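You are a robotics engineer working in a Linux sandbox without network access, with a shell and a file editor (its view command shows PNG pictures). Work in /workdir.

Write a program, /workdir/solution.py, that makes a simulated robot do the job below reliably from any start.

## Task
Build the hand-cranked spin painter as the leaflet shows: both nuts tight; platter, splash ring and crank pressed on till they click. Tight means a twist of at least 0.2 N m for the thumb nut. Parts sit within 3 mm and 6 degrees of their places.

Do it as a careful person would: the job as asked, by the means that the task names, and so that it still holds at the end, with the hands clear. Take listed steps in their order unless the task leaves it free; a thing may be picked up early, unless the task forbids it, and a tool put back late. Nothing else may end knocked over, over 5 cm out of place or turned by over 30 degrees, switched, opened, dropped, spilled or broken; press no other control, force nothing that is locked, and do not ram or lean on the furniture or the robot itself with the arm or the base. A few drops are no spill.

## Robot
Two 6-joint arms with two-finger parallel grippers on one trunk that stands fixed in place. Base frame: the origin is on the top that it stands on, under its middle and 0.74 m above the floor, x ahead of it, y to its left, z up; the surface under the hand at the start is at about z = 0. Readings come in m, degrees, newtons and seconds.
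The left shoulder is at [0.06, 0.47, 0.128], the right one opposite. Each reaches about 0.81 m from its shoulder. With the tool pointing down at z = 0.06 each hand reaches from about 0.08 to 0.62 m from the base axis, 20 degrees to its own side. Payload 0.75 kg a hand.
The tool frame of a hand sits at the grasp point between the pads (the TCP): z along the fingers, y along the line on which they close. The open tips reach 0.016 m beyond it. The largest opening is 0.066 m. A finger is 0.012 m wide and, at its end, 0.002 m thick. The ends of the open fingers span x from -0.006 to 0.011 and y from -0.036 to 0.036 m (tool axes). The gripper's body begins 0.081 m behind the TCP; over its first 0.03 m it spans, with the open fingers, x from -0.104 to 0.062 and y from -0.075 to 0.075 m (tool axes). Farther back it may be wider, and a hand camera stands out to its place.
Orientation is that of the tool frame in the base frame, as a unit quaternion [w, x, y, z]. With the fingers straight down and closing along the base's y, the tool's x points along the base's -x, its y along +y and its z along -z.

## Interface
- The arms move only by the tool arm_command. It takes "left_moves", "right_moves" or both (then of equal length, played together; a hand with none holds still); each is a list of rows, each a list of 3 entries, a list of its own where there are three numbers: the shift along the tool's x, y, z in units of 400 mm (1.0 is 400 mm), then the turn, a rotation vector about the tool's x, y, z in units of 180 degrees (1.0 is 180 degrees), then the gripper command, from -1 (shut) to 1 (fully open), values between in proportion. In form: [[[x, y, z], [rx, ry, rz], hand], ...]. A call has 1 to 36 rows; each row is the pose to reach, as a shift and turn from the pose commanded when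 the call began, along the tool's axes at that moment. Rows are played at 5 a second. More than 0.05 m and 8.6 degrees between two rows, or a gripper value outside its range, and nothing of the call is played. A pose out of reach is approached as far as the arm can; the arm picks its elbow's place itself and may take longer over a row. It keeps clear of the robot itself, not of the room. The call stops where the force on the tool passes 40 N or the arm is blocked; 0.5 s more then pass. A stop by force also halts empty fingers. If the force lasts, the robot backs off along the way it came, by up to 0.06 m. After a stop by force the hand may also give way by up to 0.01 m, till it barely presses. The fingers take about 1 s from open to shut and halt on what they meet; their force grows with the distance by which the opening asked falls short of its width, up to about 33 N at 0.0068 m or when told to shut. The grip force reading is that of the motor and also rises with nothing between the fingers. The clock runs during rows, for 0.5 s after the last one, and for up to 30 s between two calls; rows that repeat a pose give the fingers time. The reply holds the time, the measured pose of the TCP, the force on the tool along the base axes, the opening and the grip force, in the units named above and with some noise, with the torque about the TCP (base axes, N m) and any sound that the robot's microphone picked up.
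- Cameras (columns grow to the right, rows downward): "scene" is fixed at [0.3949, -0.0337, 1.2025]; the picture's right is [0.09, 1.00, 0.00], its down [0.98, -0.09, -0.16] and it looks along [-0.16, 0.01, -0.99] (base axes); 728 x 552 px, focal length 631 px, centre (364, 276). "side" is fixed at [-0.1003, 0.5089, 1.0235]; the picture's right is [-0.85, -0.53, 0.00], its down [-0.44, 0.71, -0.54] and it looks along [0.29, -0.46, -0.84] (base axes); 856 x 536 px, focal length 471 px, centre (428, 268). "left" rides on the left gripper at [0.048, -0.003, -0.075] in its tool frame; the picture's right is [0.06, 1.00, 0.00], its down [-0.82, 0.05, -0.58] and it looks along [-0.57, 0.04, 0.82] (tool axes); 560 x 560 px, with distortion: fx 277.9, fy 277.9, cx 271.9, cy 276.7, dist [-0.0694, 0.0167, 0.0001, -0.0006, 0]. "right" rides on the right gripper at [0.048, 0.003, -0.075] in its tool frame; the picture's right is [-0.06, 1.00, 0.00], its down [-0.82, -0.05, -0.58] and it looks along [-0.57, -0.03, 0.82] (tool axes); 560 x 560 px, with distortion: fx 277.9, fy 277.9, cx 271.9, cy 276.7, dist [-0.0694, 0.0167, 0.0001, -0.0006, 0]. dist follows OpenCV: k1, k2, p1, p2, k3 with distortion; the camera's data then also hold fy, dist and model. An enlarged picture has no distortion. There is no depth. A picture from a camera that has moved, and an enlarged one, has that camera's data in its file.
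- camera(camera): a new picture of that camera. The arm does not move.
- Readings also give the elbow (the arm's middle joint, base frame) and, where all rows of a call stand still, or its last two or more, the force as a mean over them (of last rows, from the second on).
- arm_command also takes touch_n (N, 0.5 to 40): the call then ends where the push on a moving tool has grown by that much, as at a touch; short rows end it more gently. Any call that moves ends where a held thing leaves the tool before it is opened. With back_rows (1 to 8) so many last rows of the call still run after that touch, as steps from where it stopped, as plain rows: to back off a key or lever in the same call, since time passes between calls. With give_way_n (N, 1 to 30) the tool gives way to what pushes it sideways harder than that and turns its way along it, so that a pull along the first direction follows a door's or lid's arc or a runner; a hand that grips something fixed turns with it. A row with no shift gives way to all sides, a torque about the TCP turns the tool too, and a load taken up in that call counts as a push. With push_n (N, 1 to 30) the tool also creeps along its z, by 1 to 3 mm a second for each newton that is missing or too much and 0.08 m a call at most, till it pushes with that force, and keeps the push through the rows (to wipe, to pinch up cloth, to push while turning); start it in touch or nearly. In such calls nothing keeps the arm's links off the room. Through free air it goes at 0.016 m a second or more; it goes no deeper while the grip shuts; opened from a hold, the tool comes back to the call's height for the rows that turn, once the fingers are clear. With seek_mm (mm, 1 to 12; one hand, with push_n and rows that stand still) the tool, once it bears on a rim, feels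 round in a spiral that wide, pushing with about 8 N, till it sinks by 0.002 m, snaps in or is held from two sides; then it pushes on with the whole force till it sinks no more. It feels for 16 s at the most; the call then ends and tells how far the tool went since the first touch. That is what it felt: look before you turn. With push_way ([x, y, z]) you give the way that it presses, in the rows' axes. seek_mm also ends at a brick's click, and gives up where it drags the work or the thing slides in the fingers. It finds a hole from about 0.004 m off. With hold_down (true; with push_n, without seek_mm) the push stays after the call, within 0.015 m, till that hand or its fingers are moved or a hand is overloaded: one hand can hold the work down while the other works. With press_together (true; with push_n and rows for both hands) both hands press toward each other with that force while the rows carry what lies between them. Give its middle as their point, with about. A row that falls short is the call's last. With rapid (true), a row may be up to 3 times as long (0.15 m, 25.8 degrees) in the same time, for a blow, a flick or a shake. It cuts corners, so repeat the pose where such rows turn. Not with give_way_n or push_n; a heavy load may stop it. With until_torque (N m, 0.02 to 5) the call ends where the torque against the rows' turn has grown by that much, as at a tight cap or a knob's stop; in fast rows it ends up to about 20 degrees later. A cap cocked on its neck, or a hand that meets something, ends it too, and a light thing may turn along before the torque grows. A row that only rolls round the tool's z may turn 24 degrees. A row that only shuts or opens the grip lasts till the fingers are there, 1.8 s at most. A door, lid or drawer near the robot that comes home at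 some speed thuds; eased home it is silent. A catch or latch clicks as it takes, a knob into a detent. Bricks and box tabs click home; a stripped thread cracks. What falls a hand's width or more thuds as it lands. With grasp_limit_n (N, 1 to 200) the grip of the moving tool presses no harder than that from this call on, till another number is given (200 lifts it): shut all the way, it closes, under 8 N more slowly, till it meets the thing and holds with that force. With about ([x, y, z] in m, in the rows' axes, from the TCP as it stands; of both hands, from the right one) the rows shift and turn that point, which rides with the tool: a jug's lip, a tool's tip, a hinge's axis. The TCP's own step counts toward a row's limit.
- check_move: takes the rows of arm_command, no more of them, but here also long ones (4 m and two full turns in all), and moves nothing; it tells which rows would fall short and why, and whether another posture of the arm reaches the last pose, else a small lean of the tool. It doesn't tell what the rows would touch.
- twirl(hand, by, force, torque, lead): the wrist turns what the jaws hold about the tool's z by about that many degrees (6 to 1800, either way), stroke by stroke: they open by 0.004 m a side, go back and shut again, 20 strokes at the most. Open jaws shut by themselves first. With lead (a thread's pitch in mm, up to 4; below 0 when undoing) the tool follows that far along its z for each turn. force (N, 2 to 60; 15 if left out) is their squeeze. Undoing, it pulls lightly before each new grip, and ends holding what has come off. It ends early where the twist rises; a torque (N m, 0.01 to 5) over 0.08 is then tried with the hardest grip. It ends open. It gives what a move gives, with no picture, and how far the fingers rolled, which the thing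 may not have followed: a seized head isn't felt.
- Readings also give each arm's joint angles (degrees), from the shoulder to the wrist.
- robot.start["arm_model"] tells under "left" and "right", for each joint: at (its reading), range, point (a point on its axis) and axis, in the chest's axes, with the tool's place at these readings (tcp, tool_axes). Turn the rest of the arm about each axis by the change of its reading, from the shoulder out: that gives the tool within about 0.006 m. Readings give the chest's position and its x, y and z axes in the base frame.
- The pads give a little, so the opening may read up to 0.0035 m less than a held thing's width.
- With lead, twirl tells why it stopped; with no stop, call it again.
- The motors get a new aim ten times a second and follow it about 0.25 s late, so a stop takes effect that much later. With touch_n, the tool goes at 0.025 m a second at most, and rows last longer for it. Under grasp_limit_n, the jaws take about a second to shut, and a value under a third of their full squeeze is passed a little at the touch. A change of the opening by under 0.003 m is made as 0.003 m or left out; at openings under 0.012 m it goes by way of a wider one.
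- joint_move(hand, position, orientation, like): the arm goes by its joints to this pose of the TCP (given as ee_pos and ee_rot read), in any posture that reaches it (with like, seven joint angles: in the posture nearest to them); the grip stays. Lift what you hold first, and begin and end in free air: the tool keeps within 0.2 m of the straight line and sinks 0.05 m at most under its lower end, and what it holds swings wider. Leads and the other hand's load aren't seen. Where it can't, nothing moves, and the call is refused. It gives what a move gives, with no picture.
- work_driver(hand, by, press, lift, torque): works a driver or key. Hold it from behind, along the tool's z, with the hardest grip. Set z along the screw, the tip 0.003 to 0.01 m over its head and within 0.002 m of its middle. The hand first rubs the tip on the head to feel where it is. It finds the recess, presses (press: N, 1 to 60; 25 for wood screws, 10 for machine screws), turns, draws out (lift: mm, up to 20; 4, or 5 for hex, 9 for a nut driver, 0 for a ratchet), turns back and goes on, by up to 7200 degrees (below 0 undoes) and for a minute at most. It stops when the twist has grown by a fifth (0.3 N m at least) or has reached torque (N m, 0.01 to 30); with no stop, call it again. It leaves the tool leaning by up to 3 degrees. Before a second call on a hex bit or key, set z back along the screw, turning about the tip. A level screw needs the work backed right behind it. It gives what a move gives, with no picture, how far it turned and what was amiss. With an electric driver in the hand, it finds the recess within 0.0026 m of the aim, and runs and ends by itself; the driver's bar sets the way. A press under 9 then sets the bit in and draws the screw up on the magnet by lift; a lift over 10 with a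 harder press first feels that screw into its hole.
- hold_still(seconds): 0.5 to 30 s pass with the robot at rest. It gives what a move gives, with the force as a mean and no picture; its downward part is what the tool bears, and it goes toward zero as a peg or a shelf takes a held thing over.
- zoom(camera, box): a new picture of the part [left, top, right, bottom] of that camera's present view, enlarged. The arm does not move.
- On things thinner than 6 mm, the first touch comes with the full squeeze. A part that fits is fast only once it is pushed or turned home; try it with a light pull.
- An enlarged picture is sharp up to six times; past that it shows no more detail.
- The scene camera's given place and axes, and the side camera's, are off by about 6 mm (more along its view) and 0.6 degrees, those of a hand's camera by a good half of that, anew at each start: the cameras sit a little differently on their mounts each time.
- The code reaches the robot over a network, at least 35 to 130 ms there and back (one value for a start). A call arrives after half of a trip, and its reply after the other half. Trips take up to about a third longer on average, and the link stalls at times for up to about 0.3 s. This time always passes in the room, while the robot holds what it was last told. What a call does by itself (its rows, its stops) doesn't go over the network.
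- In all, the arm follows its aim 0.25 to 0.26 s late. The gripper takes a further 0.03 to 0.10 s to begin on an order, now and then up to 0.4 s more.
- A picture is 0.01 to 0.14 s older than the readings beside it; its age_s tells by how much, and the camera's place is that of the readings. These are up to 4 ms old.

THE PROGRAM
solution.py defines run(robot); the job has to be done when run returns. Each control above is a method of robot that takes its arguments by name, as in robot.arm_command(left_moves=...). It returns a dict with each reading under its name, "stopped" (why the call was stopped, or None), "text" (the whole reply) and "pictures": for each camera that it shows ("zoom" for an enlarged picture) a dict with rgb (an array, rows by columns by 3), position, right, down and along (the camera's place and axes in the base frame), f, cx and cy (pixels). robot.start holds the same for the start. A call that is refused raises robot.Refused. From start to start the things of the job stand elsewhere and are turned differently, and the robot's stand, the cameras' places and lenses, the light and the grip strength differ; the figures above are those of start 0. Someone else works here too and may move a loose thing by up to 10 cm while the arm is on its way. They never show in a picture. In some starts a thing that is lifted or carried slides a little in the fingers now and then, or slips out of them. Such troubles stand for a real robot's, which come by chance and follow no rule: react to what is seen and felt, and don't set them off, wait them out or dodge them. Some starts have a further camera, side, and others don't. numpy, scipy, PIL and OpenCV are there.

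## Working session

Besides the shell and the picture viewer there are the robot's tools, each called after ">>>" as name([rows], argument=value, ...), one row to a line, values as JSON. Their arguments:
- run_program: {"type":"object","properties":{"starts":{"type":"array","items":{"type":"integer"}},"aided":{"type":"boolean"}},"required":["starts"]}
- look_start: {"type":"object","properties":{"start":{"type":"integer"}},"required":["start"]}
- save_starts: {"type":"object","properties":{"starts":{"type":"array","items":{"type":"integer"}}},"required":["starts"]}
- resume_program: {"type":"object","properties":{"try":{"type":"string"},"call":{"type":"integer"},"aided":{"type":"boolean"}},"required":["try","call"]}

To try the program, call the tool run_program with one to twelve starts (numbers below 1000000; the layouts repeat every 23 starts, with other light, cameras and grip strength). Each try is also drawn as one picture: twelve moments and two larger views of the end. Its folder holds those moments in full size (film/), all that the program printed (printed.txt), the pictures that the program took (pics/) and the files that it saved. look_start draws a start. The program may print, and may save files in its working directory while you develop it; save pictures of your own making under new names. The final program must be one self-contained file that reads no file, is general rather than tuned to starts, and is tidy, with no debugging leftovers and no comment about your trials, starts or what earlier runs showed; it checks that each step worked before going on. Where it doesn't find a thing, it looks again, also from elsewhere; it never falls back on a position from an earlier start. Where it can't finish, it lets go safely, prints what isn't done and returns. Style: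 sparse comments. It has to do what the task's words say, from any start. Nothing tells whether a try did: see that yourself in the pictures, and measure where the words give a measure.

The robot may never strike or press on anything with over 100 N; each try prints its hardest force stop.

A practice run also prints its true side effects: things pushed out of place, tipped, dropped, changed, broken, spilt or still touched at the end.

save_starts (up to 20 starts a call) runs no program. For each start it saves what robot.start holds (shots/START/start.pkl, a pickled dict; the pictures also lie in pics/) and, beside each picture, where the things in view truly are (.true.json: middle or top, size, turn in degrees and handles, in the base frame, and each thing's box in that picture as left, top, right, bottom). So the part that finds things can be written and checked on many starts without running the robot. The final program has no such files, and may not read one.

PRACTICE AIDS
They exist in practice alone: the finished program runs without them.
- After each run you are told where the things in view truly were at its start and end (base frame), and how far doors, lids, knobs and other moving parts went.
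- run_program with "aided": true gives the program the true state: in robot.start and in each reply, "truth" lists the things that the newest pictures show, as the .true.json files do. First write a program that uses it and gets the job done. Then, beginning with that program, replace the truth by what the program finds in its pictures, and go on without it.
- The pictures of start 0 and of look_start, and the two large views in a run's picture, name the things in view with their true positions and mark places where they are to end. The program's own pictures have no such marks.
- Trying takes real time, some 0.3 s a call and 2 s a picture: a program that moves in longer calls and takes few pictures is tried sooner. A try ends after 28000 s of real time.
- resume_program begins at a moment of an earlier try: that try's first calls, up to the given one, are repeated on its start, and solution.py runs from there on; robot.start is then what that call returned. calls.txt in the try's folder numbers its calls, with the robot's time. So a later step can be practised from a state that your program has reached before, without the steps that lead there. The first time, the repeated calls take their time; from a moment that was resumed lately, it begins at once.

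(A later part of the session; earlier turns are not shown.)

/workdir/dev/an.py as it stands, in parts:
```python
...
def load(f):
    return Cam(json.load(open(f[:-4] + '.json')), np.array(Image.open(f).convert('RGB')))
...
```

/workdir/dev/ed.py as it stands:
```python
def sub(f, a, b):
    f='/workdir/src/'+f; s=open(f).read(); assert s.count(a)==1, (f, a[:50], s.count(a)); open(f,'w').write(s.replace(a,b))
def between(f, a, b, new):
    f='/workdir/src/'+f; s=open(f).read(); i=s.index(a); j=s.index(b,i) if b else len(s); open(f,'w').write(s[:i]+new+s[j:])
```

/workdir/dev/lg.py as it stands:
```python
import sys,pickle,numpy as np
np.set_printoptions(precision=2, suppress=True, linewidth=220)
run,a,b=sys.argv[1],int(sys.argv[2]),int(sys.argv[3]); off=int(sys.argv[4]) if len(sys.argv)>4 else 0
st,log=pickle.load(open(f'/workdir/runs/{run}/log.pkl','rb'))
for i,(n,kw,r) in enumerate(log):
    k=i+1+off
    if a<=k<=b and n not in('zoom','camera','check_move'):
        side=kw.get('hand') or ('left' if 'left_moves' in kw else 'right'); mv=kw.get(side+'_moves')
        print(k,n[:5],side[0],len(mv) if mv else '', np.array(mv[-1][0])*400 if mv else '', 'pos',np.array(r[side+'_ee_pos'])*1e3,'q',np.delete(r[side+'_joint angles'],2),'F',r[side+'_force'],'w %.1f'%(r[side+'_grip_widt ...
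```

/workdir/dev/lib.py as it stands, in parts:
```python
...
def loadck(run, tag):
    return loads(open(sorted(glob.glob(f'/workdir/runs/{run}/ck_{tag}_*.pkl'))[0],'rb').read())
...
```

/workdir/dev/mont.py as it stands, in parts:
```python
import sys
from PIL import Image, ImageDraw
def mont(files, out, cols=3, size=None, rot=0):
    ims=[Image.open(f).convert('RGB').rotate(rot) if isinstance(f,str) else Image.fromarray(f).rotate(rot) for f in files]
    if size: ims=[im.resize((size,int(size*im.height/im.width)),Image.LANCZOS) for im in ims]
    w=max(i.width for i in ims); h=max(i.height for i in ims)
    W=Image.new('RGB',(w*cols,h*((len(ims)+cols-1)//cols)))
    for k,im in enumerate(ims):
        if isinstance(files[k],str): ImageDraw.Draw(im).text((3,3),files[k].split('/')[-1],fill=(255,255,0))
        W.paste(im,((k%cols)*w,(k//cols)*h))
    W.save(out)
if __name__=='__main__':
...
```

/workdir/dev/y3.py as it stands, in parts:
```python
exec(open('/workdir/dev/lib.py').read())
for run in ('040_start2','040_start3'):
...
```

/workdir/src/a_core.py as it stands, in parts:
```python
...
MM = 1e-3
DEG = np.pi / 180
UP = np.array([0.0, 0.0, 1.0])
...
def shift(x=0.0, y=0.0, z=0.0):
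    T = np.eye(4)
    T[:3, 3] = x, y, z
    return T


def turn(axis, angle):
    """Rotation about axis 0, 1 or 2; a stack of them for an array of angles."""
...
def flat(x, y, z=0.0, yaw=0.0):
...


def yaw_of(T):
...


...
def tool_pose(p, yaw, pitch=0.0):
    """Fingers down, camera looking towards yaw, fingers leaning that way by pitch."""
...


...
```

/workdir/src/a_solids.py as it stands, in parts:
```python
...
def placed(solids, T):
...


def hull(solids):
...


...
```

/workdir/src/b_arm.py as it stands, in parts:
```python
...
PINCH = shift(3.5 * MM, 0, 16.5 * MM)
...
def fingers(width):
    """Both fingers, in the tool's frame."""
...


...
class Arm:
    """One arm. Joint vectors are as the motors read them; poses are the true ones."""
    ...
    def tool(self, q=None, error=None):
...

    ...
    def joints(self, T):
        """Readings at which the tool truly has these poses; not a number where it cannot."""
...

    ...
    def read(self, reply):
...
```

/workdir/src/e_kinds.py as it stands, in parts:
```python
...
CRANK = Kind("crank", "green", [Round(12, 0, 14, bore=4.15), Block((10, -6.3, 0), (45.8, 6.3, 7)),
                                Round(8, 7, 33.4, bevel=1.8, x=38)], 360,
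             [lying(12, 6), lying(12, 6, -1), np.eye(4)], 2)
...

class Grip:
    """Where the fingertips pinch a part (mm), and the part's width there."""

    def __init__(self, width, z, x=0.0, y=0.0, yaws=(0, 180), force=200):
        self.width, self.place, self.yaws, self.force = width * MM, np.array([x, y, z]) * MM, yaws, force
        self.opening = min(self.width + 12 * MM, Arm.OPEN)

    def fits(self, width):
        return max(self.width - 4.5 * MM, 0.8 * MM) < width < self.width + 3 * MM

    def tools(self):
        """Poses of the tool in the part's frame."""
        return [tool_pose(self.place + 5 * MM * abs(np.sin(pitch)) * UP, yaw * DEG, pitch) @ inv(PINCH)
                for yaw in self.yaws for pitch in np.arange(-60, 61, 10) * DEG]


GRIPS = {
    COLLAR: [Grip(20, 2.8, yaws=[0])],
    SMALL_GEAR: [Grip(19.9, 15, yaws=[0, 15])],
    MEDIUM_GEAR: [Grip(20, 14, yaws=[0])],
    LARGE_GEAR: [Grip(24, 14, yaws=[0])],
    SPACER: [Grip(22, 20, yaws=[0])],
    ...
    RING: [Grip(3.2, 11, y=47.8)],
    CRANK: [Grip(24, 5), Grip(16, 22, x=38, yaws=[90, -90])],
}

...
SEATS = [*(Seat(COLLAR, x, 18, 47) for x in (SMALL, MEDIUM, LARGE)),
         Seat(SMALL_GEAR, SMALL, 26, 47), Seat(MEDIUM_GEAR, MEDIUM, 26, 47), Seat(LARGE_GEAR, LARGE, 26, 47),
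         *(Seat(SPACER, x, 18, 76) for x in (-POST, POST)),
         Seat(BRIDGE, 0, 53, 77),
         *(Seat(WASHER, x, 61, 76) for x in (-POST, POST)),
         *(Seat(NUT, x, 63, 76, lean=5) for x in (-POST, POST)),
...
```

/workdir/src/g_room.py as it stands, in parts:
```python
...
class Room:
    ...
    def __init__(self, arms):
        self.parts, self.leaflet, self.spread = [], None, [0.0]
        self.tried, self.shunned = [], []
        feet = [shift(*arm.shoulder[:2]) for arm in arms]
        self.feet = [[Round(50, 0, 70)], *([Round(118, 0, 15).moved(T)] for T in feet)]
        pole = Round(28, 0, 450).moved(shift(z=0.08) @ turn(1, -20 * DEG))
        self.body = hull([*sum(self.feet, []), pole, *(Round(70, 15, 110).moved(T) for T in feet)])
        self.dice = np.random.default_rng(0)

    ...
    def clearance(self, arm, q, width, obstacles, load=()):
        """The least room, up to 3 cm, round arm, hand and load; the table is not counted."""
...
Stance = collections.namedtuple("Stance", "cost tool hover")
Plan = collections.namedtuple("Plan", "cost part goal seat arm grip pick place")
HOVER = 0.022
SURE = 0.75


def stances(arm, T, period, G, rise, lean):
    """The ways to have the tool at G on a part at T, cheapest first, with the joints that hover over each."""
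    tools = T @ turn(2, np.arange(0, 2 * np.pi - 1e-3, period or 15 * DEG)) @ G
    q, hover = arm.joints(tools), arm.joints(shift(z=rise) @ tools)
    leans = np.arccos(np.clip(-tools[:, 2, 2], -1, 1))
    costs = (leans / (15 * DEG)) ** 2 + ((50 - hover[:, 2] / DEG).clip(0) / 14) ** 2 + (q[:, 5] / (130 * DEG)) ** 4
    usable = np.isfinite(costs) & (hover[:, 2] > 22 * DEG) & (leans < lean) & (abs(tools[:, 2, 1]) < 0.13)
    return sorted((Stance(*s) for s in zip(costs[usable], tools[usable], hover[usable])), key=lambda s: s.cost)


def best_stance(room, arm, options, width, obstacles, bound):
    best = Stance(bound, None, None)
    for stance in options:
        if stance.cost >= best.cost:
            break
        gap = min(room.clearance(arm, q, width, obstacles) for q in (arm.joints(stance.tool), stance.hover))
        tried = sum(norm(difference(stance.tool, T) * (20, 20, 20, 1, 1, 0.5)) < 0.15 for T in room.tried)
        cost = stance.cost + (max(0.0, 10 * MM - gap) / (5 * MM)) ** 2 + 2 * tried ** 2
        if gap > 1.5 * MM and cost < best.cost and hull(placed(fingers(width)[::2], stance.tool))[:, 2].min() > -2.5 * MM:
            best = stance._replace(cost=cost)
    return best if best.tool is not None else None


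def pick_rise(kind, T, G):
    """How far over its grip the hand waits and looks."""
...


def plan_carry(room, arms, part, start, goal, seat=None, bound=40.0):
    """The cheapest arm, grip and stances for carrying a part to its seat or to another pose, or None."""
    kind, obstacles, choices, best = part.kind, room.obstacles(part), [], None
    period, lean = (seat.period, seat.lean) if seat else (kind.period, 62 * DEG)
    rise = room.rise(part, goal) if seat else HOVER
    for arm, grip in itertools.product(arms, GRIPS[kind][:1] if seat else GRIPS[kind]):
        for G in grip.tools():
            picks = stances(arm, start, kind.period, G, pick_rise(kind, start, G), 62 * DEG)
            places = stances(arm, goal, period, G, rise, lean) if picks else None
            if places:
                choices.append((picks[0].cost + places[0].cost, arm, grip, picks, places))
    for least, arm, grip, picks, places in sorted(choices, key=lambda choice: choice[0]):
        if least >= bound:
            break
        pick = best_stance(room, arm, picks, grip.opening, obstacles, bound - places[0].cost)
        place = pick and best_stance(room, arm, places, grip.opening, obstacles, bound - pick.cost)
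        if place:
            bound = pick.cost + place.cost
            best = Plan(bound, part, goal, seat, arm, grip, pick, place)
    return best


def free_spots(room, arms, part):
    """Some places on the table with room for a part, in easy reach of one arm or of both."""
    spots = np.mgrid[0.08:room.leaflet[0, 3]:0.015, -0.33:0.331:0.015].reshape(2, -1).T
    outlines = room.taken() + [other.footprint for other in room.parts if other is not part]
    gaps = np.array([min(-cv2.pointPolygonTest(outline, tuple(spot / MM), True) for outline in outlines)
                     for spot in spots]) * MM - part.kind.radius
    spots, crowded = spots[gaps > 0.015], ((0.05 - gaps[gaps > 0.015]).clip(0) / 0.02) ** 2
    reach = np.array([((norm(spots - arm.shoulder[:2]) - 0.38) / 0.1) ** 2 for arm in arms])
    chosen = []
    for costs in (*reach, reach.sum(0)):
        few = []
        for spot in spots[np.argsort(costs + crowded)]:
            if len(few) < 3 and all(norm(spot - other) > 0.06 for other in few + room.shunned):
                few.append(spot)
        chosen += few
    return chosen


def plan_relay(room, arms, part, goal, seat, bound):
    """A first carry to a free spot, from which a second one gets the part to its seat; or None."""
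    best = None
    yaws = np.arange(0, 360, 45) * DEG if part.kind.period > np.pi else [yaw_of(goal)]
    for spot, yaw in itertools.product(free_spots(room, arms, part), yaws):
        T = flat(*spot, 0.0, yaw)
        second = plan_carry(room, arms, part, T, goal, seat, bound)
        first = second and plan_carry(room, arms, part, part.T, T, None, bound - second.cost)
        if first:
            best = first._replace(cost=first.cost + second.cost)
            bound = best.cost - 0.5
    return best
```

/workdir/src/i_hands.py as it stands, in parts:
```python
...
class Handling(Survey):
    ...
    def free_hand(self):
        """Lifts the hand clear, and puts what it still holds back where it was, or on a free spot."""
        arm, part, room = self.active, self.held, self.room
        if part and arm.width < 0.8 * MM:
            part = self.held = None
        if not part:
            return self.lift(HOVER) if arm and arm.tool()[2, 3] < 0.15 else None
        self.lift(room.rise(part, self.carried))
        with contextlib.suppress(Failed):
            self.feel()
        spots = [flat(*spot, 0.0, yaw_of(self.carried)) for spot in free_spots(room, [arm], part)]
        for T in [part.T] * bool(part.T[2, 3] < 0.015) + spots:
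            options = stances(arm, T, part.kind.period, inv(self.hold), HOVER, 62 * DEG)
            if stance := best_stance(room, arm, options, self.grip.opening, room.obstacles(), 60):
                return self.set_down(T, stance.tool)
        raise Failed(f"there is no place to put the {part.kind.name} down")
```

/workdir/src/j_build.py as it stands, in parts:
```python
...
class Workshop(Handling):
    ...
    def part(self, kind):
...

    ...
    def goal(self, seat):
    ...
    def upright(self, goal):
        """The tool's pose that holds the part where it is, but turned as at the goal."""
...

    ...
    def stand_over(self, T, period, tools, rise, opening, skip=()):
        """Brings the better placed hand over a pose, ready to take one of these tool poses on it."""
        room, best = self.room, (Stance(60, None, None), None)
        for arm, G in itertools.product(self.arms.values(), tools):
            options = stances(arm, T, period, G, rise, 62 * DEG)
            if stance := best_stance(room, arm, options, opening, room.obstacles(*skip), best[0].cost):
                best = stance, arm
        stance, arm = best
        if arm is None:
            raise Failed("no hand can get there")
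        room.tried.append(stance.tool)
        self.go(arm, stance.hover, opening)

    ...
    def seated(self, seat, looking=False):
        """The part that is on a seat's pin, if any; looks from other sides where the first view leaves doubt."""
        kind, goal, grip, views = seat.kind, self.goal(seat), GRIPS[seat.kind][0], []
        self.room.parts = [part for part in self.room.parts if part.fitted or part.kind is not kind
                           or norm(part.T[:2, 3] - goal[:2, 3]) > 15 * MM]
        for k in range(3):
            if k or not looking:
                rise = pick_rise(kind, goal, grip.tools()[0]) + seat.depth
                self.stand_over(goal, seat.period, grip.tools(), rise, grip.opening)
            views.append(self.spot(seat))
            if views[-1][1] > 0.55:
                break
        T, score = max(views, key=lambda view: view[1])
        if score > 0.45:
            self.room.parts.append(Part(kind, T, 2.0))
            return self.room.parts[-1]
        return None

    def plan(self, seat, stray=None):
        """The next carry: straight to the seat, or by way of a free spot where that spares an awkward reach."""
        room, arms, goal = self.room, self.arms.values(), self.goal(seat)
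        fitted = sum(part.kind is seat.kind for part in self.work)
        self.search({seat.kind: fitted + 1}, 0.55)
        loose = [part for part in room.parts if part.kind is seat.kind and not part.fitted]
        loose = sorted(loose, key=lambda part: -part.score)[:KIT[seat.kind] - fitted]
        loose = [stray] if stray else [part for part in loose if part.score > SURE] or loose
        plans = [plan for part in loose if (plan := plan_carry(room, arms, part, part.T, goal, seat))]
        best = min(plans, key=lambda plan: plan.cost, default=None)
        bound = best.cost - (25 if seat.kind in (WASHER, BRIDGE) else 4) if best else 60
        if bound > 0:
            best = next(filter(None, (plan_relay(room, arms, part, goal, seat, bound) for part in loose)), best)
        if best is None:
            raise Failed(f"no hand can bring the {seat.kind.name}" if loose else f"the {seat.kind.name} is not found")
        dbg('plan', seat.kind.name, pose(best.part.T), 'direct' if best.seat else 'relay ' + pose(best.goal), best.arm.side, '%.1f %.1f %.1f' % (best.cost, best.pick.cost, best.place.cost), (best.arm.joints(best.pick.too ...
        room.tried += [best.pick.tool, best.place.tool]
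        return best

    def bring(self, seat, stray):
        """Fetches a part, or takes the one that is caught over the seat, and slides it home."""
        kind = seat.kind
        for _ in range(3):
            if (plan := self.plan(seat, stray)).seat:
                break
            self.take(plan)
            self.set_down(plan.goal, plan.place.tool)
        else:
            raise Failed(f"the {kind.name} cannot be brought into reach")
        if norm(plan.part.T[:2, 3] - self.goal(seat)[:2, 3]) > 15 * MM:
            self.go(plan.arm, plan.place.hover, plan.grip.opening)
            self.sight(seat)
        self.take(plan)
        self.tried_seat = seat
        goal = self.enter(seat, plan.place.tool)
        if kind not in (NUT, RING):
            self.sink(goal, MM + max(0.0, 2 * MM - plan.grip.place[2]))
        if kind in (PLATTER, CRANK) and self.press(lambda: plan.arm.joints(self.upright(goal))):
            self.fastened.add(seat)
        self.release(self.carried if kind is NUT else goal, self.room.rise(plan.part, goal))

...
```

```bash
cd /workdir; grep -E '====|TROUBLE|peck|plan |sunk|sight \(' runs/041_start4/dbg.txt | cut -c1-150 | sed -n '1,/seat 9/p' | grep -v '^ *[0-9]* *fit'
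```

```text
  69 ==== seat 0 axle collar real 136 clock 94.8
  69 plan axle collar [132.8 -175.8 0.0 | 0.0 tilt 0.0] direct right 0.9 0.4 0.5 [ 77.   0. 134.  -1.  35.  -0.] [70. 47. 54. -2. 69.  5.]
  72 sight (0.01 0.29 0.00 | 0.00 0.00 0.00) 0.71
  95 peck [0. 0.] (0.52 -0.21 25.18 | 0.24 -0.01 -0.23) -3.8 [ -3.5 -11.6  -0.1]
 104 sunk 1.0 (0.37 0.11 0.75 | 0.56 -0.11 -0.27) -0.1 [4.5 9.4 0.1]
 108 ==== seat 1 axle collar real 192 clock 149.9
 108 plan axle collar [197.1 -334.9 0.0 | 0.0 tilt 0.0] direct right 0.0 0.0 0.0 [ 46. -13. 149.  -0.  44.  -2.] [67. 46. 56. -0. 78. 18.]
 111 sight (0.07 0.42 0.00 | 0.00 0.00 0.00) 0.66
 146 peck [0. 0.] (0.16 1.69 29.15 | 0.98 -0.56 0.08) 0.3 [4.3 9.8 3.6]
 157 peck [0. 0.] (0.31 -0.33 24.99 | 0.72 -0.17 0.24) -3.9 [1.7 6.  1. ]
 165 sunk 1.0 (0.35 -0.08 1.42 | 0.89 -0.24 0.24) 0.6 [1.6 4.9 0.8]
 169 ==== seat 2 axle collar real 257 clock 200.4
 169 plan axle collar [175.9 -181.4 0.0 | 0.0 tilt 0.0] direct right 0.0 0.0 0.0 [ 69.   7. 125.  -0.  48.   6.] [63. 31. 83. -0. 66. -1.]
 172 sight (0.10 -0.04 0.00 | 0.00 0.00 -0.00) 0.73
 195 peck [0. 0.] (0.16 -0.26 27.92 | 0.13 -0.04 0.11) -1.1 [ 0.5  0.6 10. ]
 207 peck [-0.25  0.75] (0.02 2.40 29.03 | 0.92 -0.35 0.16) 0.2 [2.2 5.8 3.7]
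 217 peck [-0.5  0.5] (-0.69 1.36 29.15 | 0.72 -0.34 0.07) 0.3 [-1.8 -2.   3.2]
 230 peck [-0.75 -0.5 ] (0.01 -0.09 27.83 | 0.64 -0.36 0.20) -1.0 [4.  5.2 3.4]
 246 peck [-1.25 -0.5 ] (-0.29 -0.35 28.03 | 0.62 -0.42 0.14) -0.8 [3.1 3.2 6.5]
 257 peck [1.25 0.5 ] (1.51 0.55 29.05 | 1.44 -0.77 0.25) 0.3 [1.8 3.1 6.8]
 268 peck [-1.5 -0.5] (-1.44 0.37 29.04 | 2.33 -1.33 0.26) 0.5 [1.9 4.6 4.4]
 280 peck [ 0.75 -1.5 ] (0.21 -1.02 27.97 | 0.28 -0.10 -0.15) -1.0 [-0.2  2.7  7.7]
 283 TROUBLE the axle collar does not go on
 322 plan axle collar [175.1 -180.8 0.0 | 0.0 tilt 0.0] direct right 0.0 0.0 0.0 [ 69.   7. 125.  -0.  48. -24.] [ 64.  30.  83.  -0.  66. -61.]
 325 sight (-0.03 -0.51 0.00 | 0.00 0.00 0.00) 0.80
 355 peck [0. 0.] (0.48 -0.58 24.44 | -0.47 -0.48 -0.08) -4.4 [1.9 2.7 2.2]
 363 sunk 1.0 (0.70 -0.74 0.13 | -0.28 -0.57 -0.28) -0.8 [ 0.6 -0.2  2.4]
 367 ==== seat 3 small gear real 504 clock 363.8
 367 plan small gear [103.3 -5.7 0.0 | -9.1 tilt 0.0] direct left 0.2 0.1 0.0 [-85.  31.  83.   3.  68. -76.] [-62.  25.  88.   3.  69. -34.]
 371 sight (-0.01 -0.00 0.00 | 0.00 0.00 -0.00) 0.69
 410 peck [0. 0.] (-0.73 -0.29 16.24 | -0.19 0.08 1.10) -4.7 [ 1.5 -0.5  2. ]
 415 sunk 1.0 (-0.50 -0.06 0.63 | -0.20 -0.04 1.51) -0.3 [ 1.5 -0.7  2. ]
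 419 ==== seat 4 medium gear real 554 clock 412.1
 419 plan medium gear [347.9 -480.0 0.0 | 6.0 tilt 0.0] direct right 0.2 0.0 0.2 [ -1.   1. 130.  -0.  49.   5.] [67. 45. 54. -0. 81. -5.]
 423 sight (-0.12 -0.33 0.00 | 0.00 0.00 -0.00) 0.81
 448 peck [0. 0.] (0.77 0.97 20.84 | 1.38 -0.50 0.60) 0.7 [4.5 9.1 3.9]
 469 peck [-0.25 -0.25] (0.04 1.41 20.98 | 1.29 -0.46 0.48) 0.7 [3.8 9.4 4. ]
 489 peck [-0.25 -0.25] (-0.68 -0.47 20.96 | 1.13 -0.25 0.75) 0.6 [2.6 7.4 5.3]
 508 peck [ 0.5 -0.5] (0.30 -0.95 14.21 | 1.42 -0.41 0.79) -6.0 [3.  6.2 0.3]
 515 sunk 1.0 (0.37 -0.60 0.93 | 1.83 -0.64 0.70) 1.0 [3.2 8.2 3.8]
 519 ==== seat 5 large gear real 664 clock 499.6
 519 plan large gear [304.7 -243.1 0.0 | 2.0 tilt 0.0] direct right 0.1 0.0 0.1 [ 44.   9. 119.  -0.  51.   3.] [63. 29. 82. -0. 69. 14.]
 522 sight (-0.12 -0.45 0.00 | 0.00 0.00 0.00) 0.73
 547 peck [0. 0.] (-0.61 0.01 20.65 | -0.38 0.12 -0.25) 0.0 [1.4 5.5 3.4]
 559 peck [0.5 0. ] (0.19 -1.00 15.62 | -0.60 0.21 -0.29) -4.8 [ 2.1  3.9 -0.1]
 565 sunk 1.0 (0.44 -1.10 0.66 | -0.01 -0.21 -0.29) -0.1 [3.3 2.9 0.7]
 569 ==== seat 6 long spacer real 736 clock 539.0
 569 plan long spacer [92.7 -122.6 0.0 | 0.0 tilt 0.0] direct left 1.0 0.6 0.4 [-87.  49.  50.   2.  73.   2.] [-56.   7. 117.   3.  48.   2.]
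 573 sight (-0.28 0.89 0.00 | 0.00 0.00 -0.00) 0.63
 608 peck [0. 0.] (-0.94 -1.59 58.60 | 0.22 -0.05 0.52) 0.6 [-0.5 -1.7  5.5]
 618 peck [0. 0.] (-0.01 -0.66 58.47 | -0.29 -0.65 0.30) 0.6 [-0.9 -1.3  5.8]
 628 peck [0.  0.5] (0.63 1.08 58.63 | -0.85 -1.25 0.33) 0.9 [ 1.6 -2.4  5.9]
 639 peck [-0.75  0.5 ] (-0.95 0.66 58.36 | -1.46 -1.75 0.42) 0.8 [-1.6  0.8  8.5]
 649 peck [ 1.   -0.25] (1.64 -0.14 58.57 | -2.01 -2.30 0.29) 1.2 [-0.1  0.1  9.3]
 662 peck [0. 0.] (-0.26 1.39 56.38 | 0.42 0.17 0.28) -1.5 [-0.9  3.1  2.6]
 673 peck [ 0.25 -0.25] (-0.02 -0.78 58.43 | 0.06 -0.00 0.12) 0.4 [-1.6  0.   4.2]
 682 peck [-1.75 -0.25] (-1.12 -0.35 58.45 | 0.06 -0.05 0.02) 0.5 [ 0.1 -1.7  7.7]
 685 TROUBLE the long spacer does not go on
 729 plan long spacer [92.9 -123.4 0.0 | 0.0 tilt 0.0] direct left 1.2 0.7 0.4 [-89.  50.  47.   8.  75. -31.] [-59.   8. 116.  10.  50. -35.]
 732 sight (0.19 -0.15 0.00 | 0.00 0.00 -0.00) 0.64
 761 peck [0. 0.] (0.10 0.06 52.97 | 0.11 0.17 0.59) -5.0 [-1.2  0.5  2.9]
 765 sunk 1.0 (-0.04 0.06 43.20 | 0.08 0.20 0.66) 42.2 [-1.9  0.9 10.9]
 778 sunk 1.0 (-0.77 1.01 1.27 | -0.54 -0.17 0.18) 0.4 [ 1.6 -2.6  2.5]
 782 ==== seat 7 long spacer real 1089 clock 727.3
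 782 plan long spacer [659.3 -287.1 0.0 | 0.0 tilt 0.0] direct right 4.7 2.9 1.8 [ 14.  50.  49.  11.  63. -38.] [ 57.   7. 119.   2.  34.  -9.]
 786 sight (0.06 0.14 0.00 | 0.00 0.00 0.00) 0.71
 788 TROUBLE the long spacer was not where it had been seen
 806 plan long spacer [574.9 -247.0 0.0 | 0.0 tilt 0.0] direct right 6.1 4.4 1.8 [ 17.  39.  71.  19.  60. 111.] [59. 31. 81. -1. 88. -6.]
 809 sight (0.06 0.18 0.00 | 0.00 0.00 -0.00) 0.67
 834 peck [0. 0.] (-0.03 -0.72 52.24 | -0.16 -0.03 0.75) -5.7 [1.4 2.7 1.1]
 849 sunk 1.0 (-0.68 -0.39 0.81 | 0.94 0.37 0.57) 0.0 [1.5 2.9 2.1]
 853 ==== seat 8 bridge plate real 1231 clock 807.8
 853 plan bridge plate [418.4 9.1 12.0 | -89.7 tilt 0.0] direct left 0.9 0.5 0.4 [-51.  49.  51.  -3.  74.  40.] [-63.  28.  81.  -2.  64.  26.]
 890 peck [0. 0.] (0.05 0.53 18.71 | -0.42 -0.35 0.27) -3.9 [ 2.  -3.  -2.8]
 894 sunk 1.5 (-0.20 0.92 8.07 | -0.22 -0.68 0.34) 7.5 [-0.1  3.7  4.5]
 899 sunk 1.5 (-1.52 1.72 4.16 | 1.45 -0.13 0.10) 6.9 [ 2.1 -4.   6.9]
 901 sunk 1.5 (-1.53 3.55 0.22 | -0.06 0.15 0.27) -1.1 [-0.2  0.4 -3. ]
 905 ==== seat 9 washer real 1369 clock 866.4
```

```bash
cd /workdir; grep -l 'left the fingers\|thud' runs/*/dbg.txt; grep -h 'left the fingers\|thud' runs/*/dbg.txt | cut -c1-200; for r in runs/0[2-4]*_start*; do n=$(grep -c 'grasp width' $r/dbg.txt); echo -n "$(basename $r):$n "; done
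```

```text
runs/033_start6/dbg.txt
runs/035_start1/dbg.txt
 132 TROUBLE the axle collar has left the fingers
1120 TROUBLE the platter has left the fingers
020_start1:0 021_start1:0 022_start1:8 023_start1:4 024_start1:14 024_start2:0 024_start4:7 024_start5:15 025_start1:18 025_start5:15 026_start0:18 026_start1:5 026_start10:14 026_start11:6 026_start2:10 026_start3:12 026_start4:7 026_start5:16 026_start6:3 026_start7: 026_start8: 026_start9: 027_start0:1 027_start5:1 027_start6:2 028_start0: 028_start5: 028_start6: 029_start0: 029_start6: 030_start0:1 030_start6:3 031_start0:0 031_start6:0 032_start0:0 032_start6:0 033_start0:2 033_start6:3 034_start0:3 034_start6:2 035_start0:23 035_start1:18 036_start0:1 036_start1:0 037_start0:1 037_start1:1 038_start0:1 038_start1:1 039_start2:9 039_start3:8 040_start2:10 040_start3:10 041_start2:19 041_start4:20 grep: runs/026_start7/dbg.txt: No such file or directory
grep: runs/026_start8/dbg.txt: No such file or directory
grep: runs/026_start9/dbg.txt: No such file or directory
grep: runs/028_start0/dbg.txt: No such file or directory
grep: runs/028_start5/dbg.txt: No such file or directory
grep: runs/028_start6/dbg.txt: No such file or directory
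grep: runs/029_start0/dbg.txt: No such file or directory
grep: runs/029_start6/dbg.txt: No such file or directory
```

```bash
cd /workdir; grep -h 'TROUBLE\|Failed' runs/02[2-7]*/dbg.txt | sed 's/^ *[0-9]* //' | cut -c1-80 | sort | uniq -c | sort -rn | head -30; grep -n 'TROUBLE' runs/033_start6/dbg.txt; python dev/lg.py 033_start6 120 133 | cut -c1-150; python dev/lg.py 035_start1 1112 1121 | cut -c1-150; grep -E '^11(1[0-9]|2[0-9]|3[0-9]|4[0-9]) ' runs/035_start1/dbg.txt | grep -v approach | cut -c1-160
```

```text
      8 TROUBLE the washer is not seen in the fingers
      7 TROUBLE the bridge plate does not go down
      4 TROUBLE the place of the thumb nut is not seen
      4 TROUBLE the long spacer does not go down
      3 raise Failed(f"the {kind.name} was not where it had been seen")
      3 raise Failed("there is no clear way for the arm")
      3 <run_path>.Failed: there is no clear way for the arm
      2 raise Failed(f"the {seat.kind.name} could not be fitted")
      2 raise Failed("the arm did not get where it was sent")
      2 TROUBLE the thumb nut does not go down
      2 <run_path>.Failed: the arm did not get where it was sent
      1 raise Failed(f"the {kind.name} is not seen in the fingers")
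      1 TROUBLE the thumb nut is not seen on its post
      1 TROUBLE the small gear is not seen in the fingers
      1 TROUBLE the fingers missed the washer
      1 TROUBLE the axle collar does not go down
      1 TROUBLE a pose is out of reach
      1 <run_path>.Failed: the washer could not be fitted
      1 <run_path>.Failed: the thumb nut could not be fitted
      1 <run_path>.Failed: the platter was not where it had been seen
      1 <run_path>.Failed: the crank was not where it had been seen
      1 <run_path>.Failed: the axle collar was not where it had been seen
      1 <run_path>.Failed: the axle collar is not seen in the fingers
14: 132 TROUBLE the axle collar has left the fingers
122 arm_c r 10 [ 26.38 189.37 151.12] pos [281.   32.5  96.5] q [66.3 42.1 50.8 -0.1 86.  -6. ] F [-3.9, -8.3, -1.9] w 32.0 
125 arm_c r 23 [ 410.72 -380.82   33.34] pos [ 523.5 -466.1   52.2] q [ 0.8 26.  87.5 -0.7 65.5  2.3] F [-0.1, -0.3, 2.7] w 32.0 
127 arm_c r 2 [-6.14  7.3  15.78] pos [ 525.3 -464.5   31.3] q [ 0.9 28.5 87.6 -0.7 63.8  2.7] F [-5.8, -0.5, 0.7] w 32.0 
128 arm_c r 1 [-1.81 -0.29  2.76] pos [ 526.8 -464.3   28.1] q [ 1.  29.  87.4 -0.7 63.5  2.7] F [-5.6, -0.4, 0.6] w 32.0 
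129 arm_c r 1 [ 5.35 -5.31 -0.77] pos [ 526.  -464.9   26.1] q [ 0.9 29.1 87.8 -0.7 63.   2.5] F [5.3, 0.4, -0.1] w 32.0 
130 arm_c r 1 [ 0.89 -0.5   3.68] pos [ 524.6 -465.7   23.1] q [ 0.8 29.  88.4 -0.7 62.4  2.5] F [4.8, 0.5, -0.2] w 32.0 
131 arm_c r 3 [ 0. -0.  0.] pos [ 523.1 -466.9   23.5] q [ 0.6 29.  88.4 -0.6 62.9  2.2] F [0.3, 0.6, 0.1] w 17.5 
132 arm_c r 3 [ -8.     0.05 -33.38] pos [ 525.8 -467.2   41.6] q [ 0.6 28.6 85.2 -0.7 67.5  2.3] F [3.2, 0.1, -0.2] w 0.0 stopped in row 3 (right han
133 joint r   pos [ 525.5 -467.2   41.6] q [ 0.6 28.6 85.3 -0.7 67.5  2.3] F [-0.8, 0.5, -0.5] w 0.0 
1113 arm_c l 2 [ 5.33  4.42 15.44] pos [415.1 459.7  51.3] q [  0.1   7.5 116.4   3.4  54.  -18.6] F [1.0, -1.4, 2.1] w 46.4 
1114 arm_c l 1 [ 2.56 -0.45  7.61] pos [412.2 459.7  43.9] q [  0.1   7.9 117.5   3.5  52.5 -18.8] F [0.6, -0.6, 2.3] w 46.4 
1115 arm_c l 1 [0.34 0.22 4.75] pos [412.8 459.9  38.6] q [  0.    8.6 117.7   3.6  51.6 -18.9] F [0.8, 0.0, 1.6] w 46.4 
1116 arm_c l 1 [ 1.06 -0.8   2.62] pos [412.  459.8  36.6] q [  0.    8.7 118.1   3.6  51.1 -18.9] F [0.9, 0.3, 1.8] w 46.4 
1117 arm_c l 1 [-0.26 -3.72  2.36] pos [411.3 458.9  33.9] q [  0.2   8.8 118.5   3.6  50.5 -18.8] F [0.0, 0.8, 1.6] w 46.4 
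1118 arm_c l 1 [ 0.29 -0.3   1.91] pos [410.7 458.3  32.4] q [  0.3   9.  118.7   3.6  50.2 -18.7] F [1.0, 0.7, 3.2] w 46.4 
1119 arm_c l 3 [ 0.  0. -0.] pos [410.5 458.   31.9] q [  0.3   9.  118.9   3.7  49.9 -18.7] F [0.8, 0.6, 4.7] w 31.7 
1120 arm_c l 4 [-11.7    0.02 -40.42] pos [413.2 457.3  61.4] q [  0.5   7.1 114.6   3.3  57.8 -18. ] F [-0.4, -0.4, -0.6] w 0.0 stopped in row 4 (lef
1121 joint l   pos [413.5 457.4  61.4] q [  0.5   7.1 114.6   3.2  57.8 -18. ] F [0.7, 0.8, -1.4] w 0.0 
1110       fit 220 sight pic 264 (-0.37 0.31 0.00 | 0.00 0.00 -4.00) 0.51
1110 sight (-0.37 0.31 0.00 | 0.00 0.00 -4.00) 0.51
1112       fit 221 inspect pic 265 (0.48 -0.17 0.00 | 0.00 0.00 0.56) 0.46
1112 inspect platter [408.4 459.6 0.0 | 69.3 tilt 0.0] 0.46 1.00
1119 grasp width 0.0317 0.0334 32.8
1120    [arm_command] stopped in row 4 (left hand): the held thing left the tool; the commanded pose is now the measured one
1120 TROUBLE the platter has left the fingers
1125 find_work (0.09 -0.08 0.00 | 0.00 0.00 -0.08) 0.80 0.80
1140 plan platter [397.1 448.9 0.0 | 29.4 tilt 0.0] direct left 0.0 0.0 0.0 [ -2.   8. 120.  -3.  51. -34.] [-57.  19.  87.  -3.  73. -56.]
1142       fit 222 track pic 282 (-0.05 -0.10 0.00 | 0.00 0.00 0.03) 0.76
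1143       fit 223 sight pic 283 (0.02 0.08 0.00 | 0.00 0.00 -2.67) 0.62
1143 sight (0.02 0.08 0.00 | 0.00 0.00 -2.67) 0.62
1145       fit 224 inspect pic 284 (1.27 -0.83 0.00 | 0.00 0.00 2.06) 0.35
1145 inspect platter [398.4 448.1 0.0 | 31.5 tilt 0.0] 0.35 1.00
1145 TROUBLE the platter was not where it had been seen
1148 find_work (0.04 0.09 0.00 | 0.00 0.00 -0.03) 0.80 0.80
```

```bash
cd /workdir/dev; python - <<'E'
from ed import *
between('g_room.py', 'def stances(arm', 'def best_stance', '''def spun(T, period):
    """All poses in which a part looks as it does at T."""
    return T @ turn(2, np.arange(0, 2 * np.pi - 1e-3, period or 15 * DEG))


def stances(arm, tools, rise, lean=LEAN):
    """The usable ones of these tool poses, cheapest first, with the joints that hover over each."""
    tools = tools[(-tools[:, 2, 2] > np.cos(lean)) & (abs(tools[:, 2, 1]) < 0.3)]
    if not len(tools):
        return []
    q, hover = arm.joints(tools), arm.joints(shift(z=rise) @ tools)
    leans = np.arccos(np.clip(-tools[:, 2, 2], -1, 1))
    costs = (leans / (15 * DEG)) ** 2 + ((50 - hover[:, 2] / DEG).clip(0) / 14) ** 2 + (q[:, 5] / (130 * DEG)) ** 4
    usable = np.isfinite(costs) & (hover[:, 2] > 22 * DEG)
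    return sorted((Stance(*s) for s in zip(costs[usable], tools[usable], hover[usable])), key=lambda s: s.cost)


''')
between('g_room.py', 'def plan_carry(', 'def free_spots', '''def plan_carry(room, arms, part, start, goals, seat=None, bound=40.0):
    """The cheapest arm, grip and stances for carrying a part to one of some poses, on a seat or not; or None."""
    kind, obstacles, choices, best = part.kind, room.obstacles(part), [], None
    rise, lean = (room.rise(part, goals[0]), seat.lean) if seat else (HOVER, LEAN)
    for arm, grip in itertools.product(arms, GRIPS[kind][:1] if seat else GRIPS[kind]):
        for G in grip.tools:
            places = stances(arm, goals @ G, rise, lean)
            picks = places and stances(arm, spun(start, kind.period) @ G, pick_rise(kind, start, G))
            if picks:
                choices.append((picks[0].cost + places[0].cost, arm, grip, G, picks, places))
    for least, arm, grip, G, picks, places in sorted(choices, key=lambda choice: choice[0]):
        if least >= bound:
            break
        pick = best_stance(room, arm, picks, grip.opening, obstacles, bound - places[0].cost)
        place = pick and best_stance(room, arm, places, grip.opening, obstacles, bound - pick.cost)
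        if place:
            bound = pick.cost + place.cost
            best = Plan(bound, part, place.tool @ inv(G), seat, arm, grip, pick, place)
    return best


''')
between('g_room.py', 'def plan_relay(', None, '''def plan_relay(room, arms, part, goals, seat, bound):
    """A first carry to a free spot, from which a second one gets the part to its seat; or None."""
    best = None
    for spot in free_spots(room, arms, part):
        first = plan_carry(room, arms, part, part.T, spun(shift(*spot), 0), None, bound)
        second = first and plan_carry(room, arms, part, first.goal, goals, seat, bound - first.cost)
        if second:
            best = first._replace(cost=first.cost + second.cost)
            bound = best.cost - 0.5
    return best


def plan_turn(room, arms, part, bound):
    """A carry that leaves a lying part on its side, but so that a hand can then set it upright; or None."""
    best, rest = None, inv(flat(*part.T[:2, 3], 0.0, yaw_of(part.T))) @ part.T
    for spot in free_spots(room, arms, part):
        for T in spun(shift(*spot), 45 * DEG) @ rest:
            first = plan_carry(room, arms, part, part.T, T[None], None, bound)
            second = first and plan_carry(room, arms, part, T, spun(shift(*spot), 0), None, bound - first.cost)
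            if second:
                best = first._replace(cost=first.cost + second.cost)
                bound = best.cost - 0.5
    return best
''')
sub('g_room.py', "SURE = 0.75\n", "SURE = 0.75\nLEAN = 62 * DEG\n")
sub('g_room.py', "        self.tried, self.shunned = [], []\n", "        self.tried = []\n")
sub('g_room.py', "for other in few + room.shunned)", "for other in few)")
between('e_kinds.py', 'class Grip:', 'GRIPS = {', '''class Grip:
    """Where the fingertips pinch a part (mm), and the part's width there. With a roll they come from its side."""

    def __init__(self, width, z, x=0.0, y=0.0, yaws=(0, 180), force=200, roll=0, pitch=60):
        self.width, self.force, self.opening = width * MM, force, min((width + 12) * MM, Arm.OPEN)
        self.tools = [shift(x * MM, y * MM, z * MM) @ turn(0, roll * DEG)
                      @ tool_pose(5 * MM * abs(np.sin(lean)) * UP, yaw * DEG, lean) @ inv(PINCH)
                      for yaw in yaws for lean in np.arange(-pitch, pitch + 1, 10) * DEG]
        self.height = z * MM

    def fits(self, width):
        return max(self.width - 4.5 * MM, 0.8 * MM) < width < self.width + 3 * MM


''')
sub('e_kinds.py', """    CRANK: [Grip(24, 5), Grip(16, 22, x=38, yaws=[90, -90])],
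""", """    CRANK: [Grip(24, 5), Grip(16, 22, x=38, yaws=[90, -90]),
            *(Grip(16, 22, x=38, y=-4 * up, yaws=[90, -90], roll=-90 * up, pitch=20) for up in (1, -1)),
            *(Grip(14, 7, y=-5 * up, roll=-90 * up, pitch=40) for up in (1, -1))],
""")
sub('i_hands.py', "options = stances(arm, T, part.kind.period, inv(self.hold), HOVER, 62 * DEG)", "options = stances(arm, spun(T, part.kind.period) @ inv(self.hold), HOVER)")
sub('j_build.py', "options = stances(arm, T, period, G, rise, 62 * DEG)", "options = stances(arm, spun(T, period) @ G, rise)")
sub('j_build.py', "grip.tools()[0]", "grip.tools[0]")
sub('j_build.py', "grip.tools(), rise", "grip.tools, rise")
sub('j_build.py', "plan.grip.place[2]", "plan.grip.height")
sub('j_build.py', "        room, arms, goal = self.room, self.arms.values(), self.goal(seat)\n", "        room, arms, goals = self.room, self.arms.values(), spun(self.goal(seat), seat.period)\n")
sub('j_build.py', "part, part.T, goal, seat))]", "part, part.T, goals, seat))]")
sub('j_build.py', """            best = next(filter(None, (plan_relay(room, arms, part, goal, seat, bound) for part in loose)), best)
""", """            best = next(filter(None, (plan_relay(room, arms, part, goals, seat, bound) for part in loose)), best)
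        if best is None or best.cost > 34:
            bound = 80 if best is None else best.cost
            best = next(filter(None, (plan_turn(room, arms, part, bound) for part in loose if not upright(part.T))), best)
""")
sub('j_build.py', "        for _ in range(3):\n            if (plan := self.plan(seat, stray)).seat:", "        for _ in range(4):\n            if (plan := self.plan(seat, stray)).seat:")
E
cat > y4.py <<'E'
exec(open('/workdir/dev/lib.py').read())
for run in sys.argv[1:]:
    ws=loadck(run,'17'); ws.room.tried=[]; ws.search=lambda *a:None
    for k in range(4):
        t=time.time()
        try: p=ws.plan(SEATS[17])
        except Failed as e: print(e, time.time()-t); break
        print('   ',GRIPS[CRANK].index(p.grip),'t %.1f'%(time.time()-t))
        if p.seat: break
        p.part.T=p.goal
E
python y4.py 041_start2 041_start4
```

```text
no hand can bring the crank 3.137702703475952
plan crank [499.4 -336.5 12.0 | 122.6 tilt 90.0] relay [110.0 105.0 12.0 | -135.0 tilt 90.0] right 21.2 0.3 0.5 [20. 29. 89. -7. 61. 77.] [87. 53. 45. -5. 77. 40.]
    4 t 8.3
plan crank [110.0 105.0 12.0 | -135.0 tilt 90.0] relay [380.0 270.0 -0.0 | -135.0 tilt 0.0] left 22.1 13.3 7.1 [-114.   15.  133.   82.   51. -131.] [-40.  42.  73.   7. 107.   3.]
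    1 t 1.6
plan crank [380.0 270.0 -0.0 | -135.0 tilt 0.0] direct left 1.6 1.0 0.6 [-28.  18. 108.  -8.  59. 113.] [-68.  40.  57.  -1.  76.  23.]
    0 t 0.0
```

```bash
cd /workdir/dev; cat > y5.py <<'E'
exec(open('/workdir/dev/lib.py').read())
run='041_start2'
tr=pickle.load(open(f'/workdir/runs/{run}/truths.pkl','rb'))
print([t for n,_,ts in tr for t in ts if t['name']=='crank'][-1:])
ws=loadck(run,'17'); room=ws.room
for part in [p for p in room.parts if p.kind is CRANK]:
    obs=room.obstacles(part)
    for arm in ws.arms.values():
        for gi,grip in enumerate(GRIPS[CRANK]):
            for G in grip.tools:
                pk=stances(arm,spun(part.T,CRANK.period)@G,pick_rise(CRANK,part.T,G))
                for s in pk[:1]: print('    pick',arm.side,gi,'cost %.1f'%s.cost,'lean %.0f'%(np.arccos(-s.tool[2,2])/DEG),'gap',[float(round(room.clearance(arm,q,grip.opening,obs)/MM,1)) for q in (arm.joints(s.tool),s.hover)],'low %.1f'%(hull(placed(fingers(grip.opening)[::2],s.tool))[:,2].min()/MM), (s.hover/DEG).round())
E
python y5.py; ls ../runs/041_start2/pics | tail -16
```

```text
[{'name': 'crank', 'centre': [0.671, -0.266, 0.01], 'size': [0.058, 0.024, 0.034], 'yaw': -10.0, 'tilt': 92, 'foot_top_z': [-0.005, 0.025]}]
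    pick right 4 cost 2.6 lean 24 gap [-18.9, -18.1] low 4.6 [ 23.  48.  50. -11.  64.  37.]
    pick right 4 cost 5.2 lean 34 gap [-19.7, -18.1] low 4.5 [ 25.  42.  65. -22.  48.  47.]
    pick right 4 cost 6.1 lean 34 gap [-20.5, -18.1] low 5.9 [  25.   41.   67.  -22.   47. -131.]
    pick right 4 cost 3.9 lean 24 gap [-18.9, -18.1] low 5.9 [  23.   46.   53.  -11.   62. -142.]
    pick right 4 cost 4.7 lean 14 gap [-18.1, -17.3] low 5.9 [  21.   57.   29.   -4.   83. -148.]
923_zoom.json
923_zoom.png
928_zoom.json
928_zoom.png
942_zoom.json
942_zoom.png
958_zoom.json
958_zoom.png
969_zoom.json
969_zoom.png
974_zoom.json
974_zoom.png
980_zoom.json
980_zoom.png
990_zoom.json
990_zoom.png
```

View /workdir/runs/041_start2/film.png

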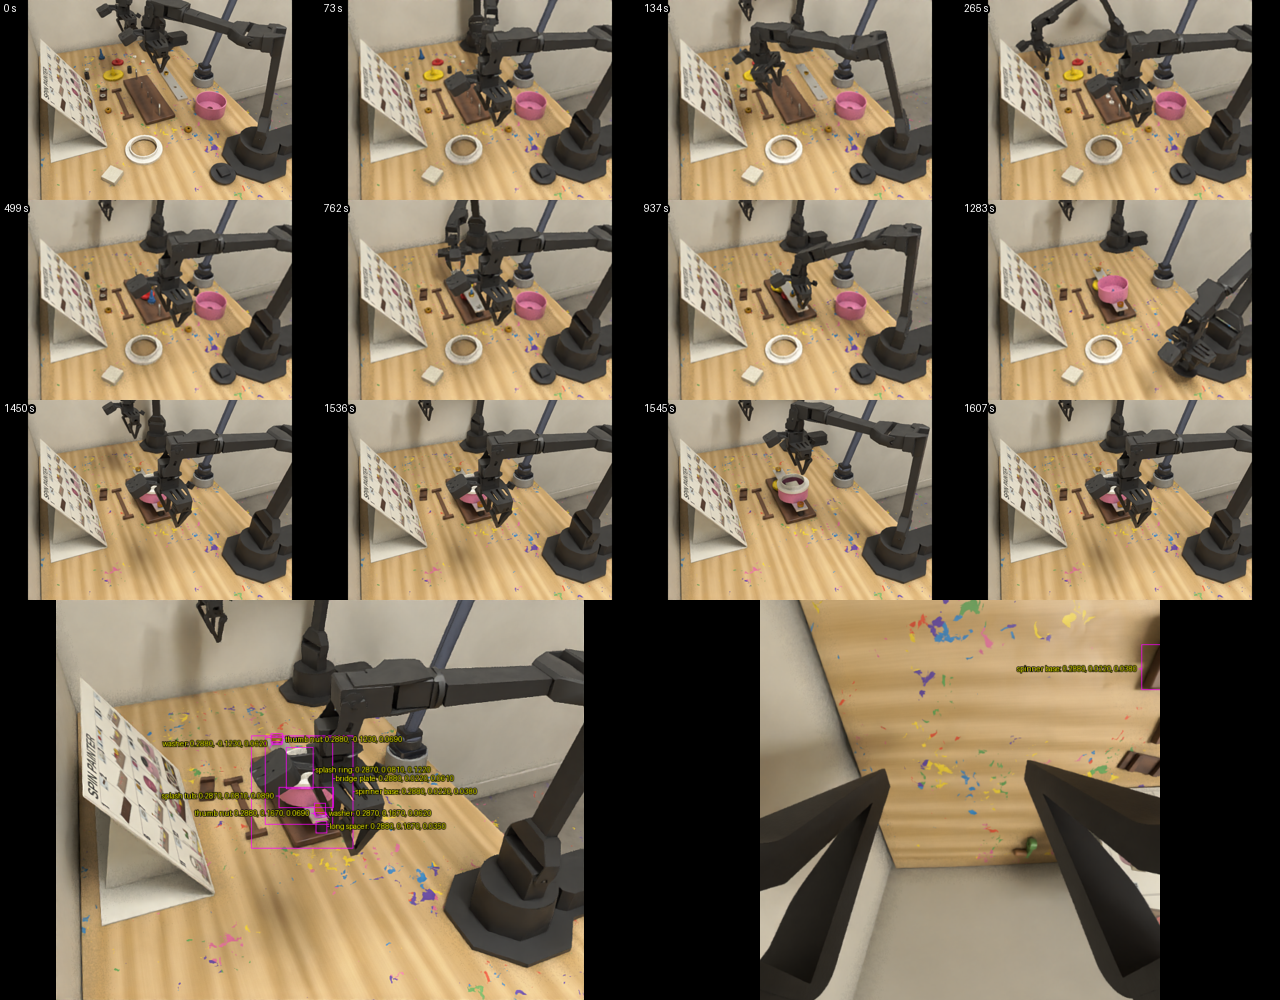

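```bash
cd /workdir; ls shots | tr '\n' ' '; for s in 0 1 2 3 4 5 6 7 8 9 10 11; do f=$(ls -d runs/0[2-4]*_start$s | while read r; do grep -h -m1 -E '^ *[0-9]+ crank \[' $r/dbg.txt 2>/dev/null; done | tail -1); echo "$s $f"; done; python - <<'E'
import glob,json,collections
P=collections.defaultdict(dict)
for f in glob.glob('/workdir/shots/*/pics/*.true.json'):
    s=int(f.split('/')[3]); d=json.load(open(f)); d=d if isinstance(d,list) else d.get('things',d)
    for t in d:
        P[t['name']][(s%23,round(t['centre'][0],1),round(t['centre'][1],1))]=t['centre']
import numpy as np
for k,v in P.items():
    a=np.array(list(v.values())); print(k,len(a),a.min(0),a.max(0))
E
```

```text
0 1 10 11 2 3 4 5 6 7 8 9 0  102 crank [370.8 -245.6 12.0 | 12.4 tilt 90.0] 1.21
1   69 crank [489.4 -322.6 12.0 | 165.5 tilt 90.0] 1.07
2  156 crank [653.2 -251.5 12.0 | -6.5 tilt 90.0] 0.59
3  159 crank [592.2 -287.6 12.0 | -63.9 tilt 90.0] 1.03
4   69 crank [498.5 -336.4 12.0 | 120.5 tilt 90.0] 1.13
5  118 crank [227.7 -574.7 12.0 | 77.2 tilt 90.0] 1.12
6  121 crank [306.9 -444.4 12.0 | -63.4 tilt 90.0] 1.14
7 
8 
9 
10   69 crank [360.7 -198.6 12.0 | -7.4 tilt 90.0] 1.17
11  159 crank [337.0 -318.5 12.0 | -146.6 tilt 90.0] 1.29
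spinner base 12 [ 0.189 -0.184  0.038] [0.304 0.041 0.038]
axle collar 35 [-0.01  -0.571  0.004] [0.521 0.042 0.004]
large gear 12 [ 0.248 -0.447  0.026] [ 0.587 -0.219  0.026]
medium gear 12 [ 0.    -0.475  0.013] [ 0.573 -0.12   0.013]
small gear 12 [ 0.103 -0.615  0.03 ] [ 0.659 -0.002  0.03 ]
bridge plate 12 [ 0.143 -0.174  0.009] [0.425 0.033 0.02 ]
long spacer 23 [-0.061 -0.545  0.018] [ 0.66  -0.004  0.018]
washer 15 [ 0.386 -0.318  0.014] [ 0.498 -0.027  0.014]
splash tub 12 [0.077 0.09  0.028] [0.355 0.311 0.028]
small blank canvas 12 [0.057 0.097 0.009] [0.533 0.554 0.009]
thumb nut 24 [ 0.015 -0.196  0.007] [0.576 0.399 0.007]
```

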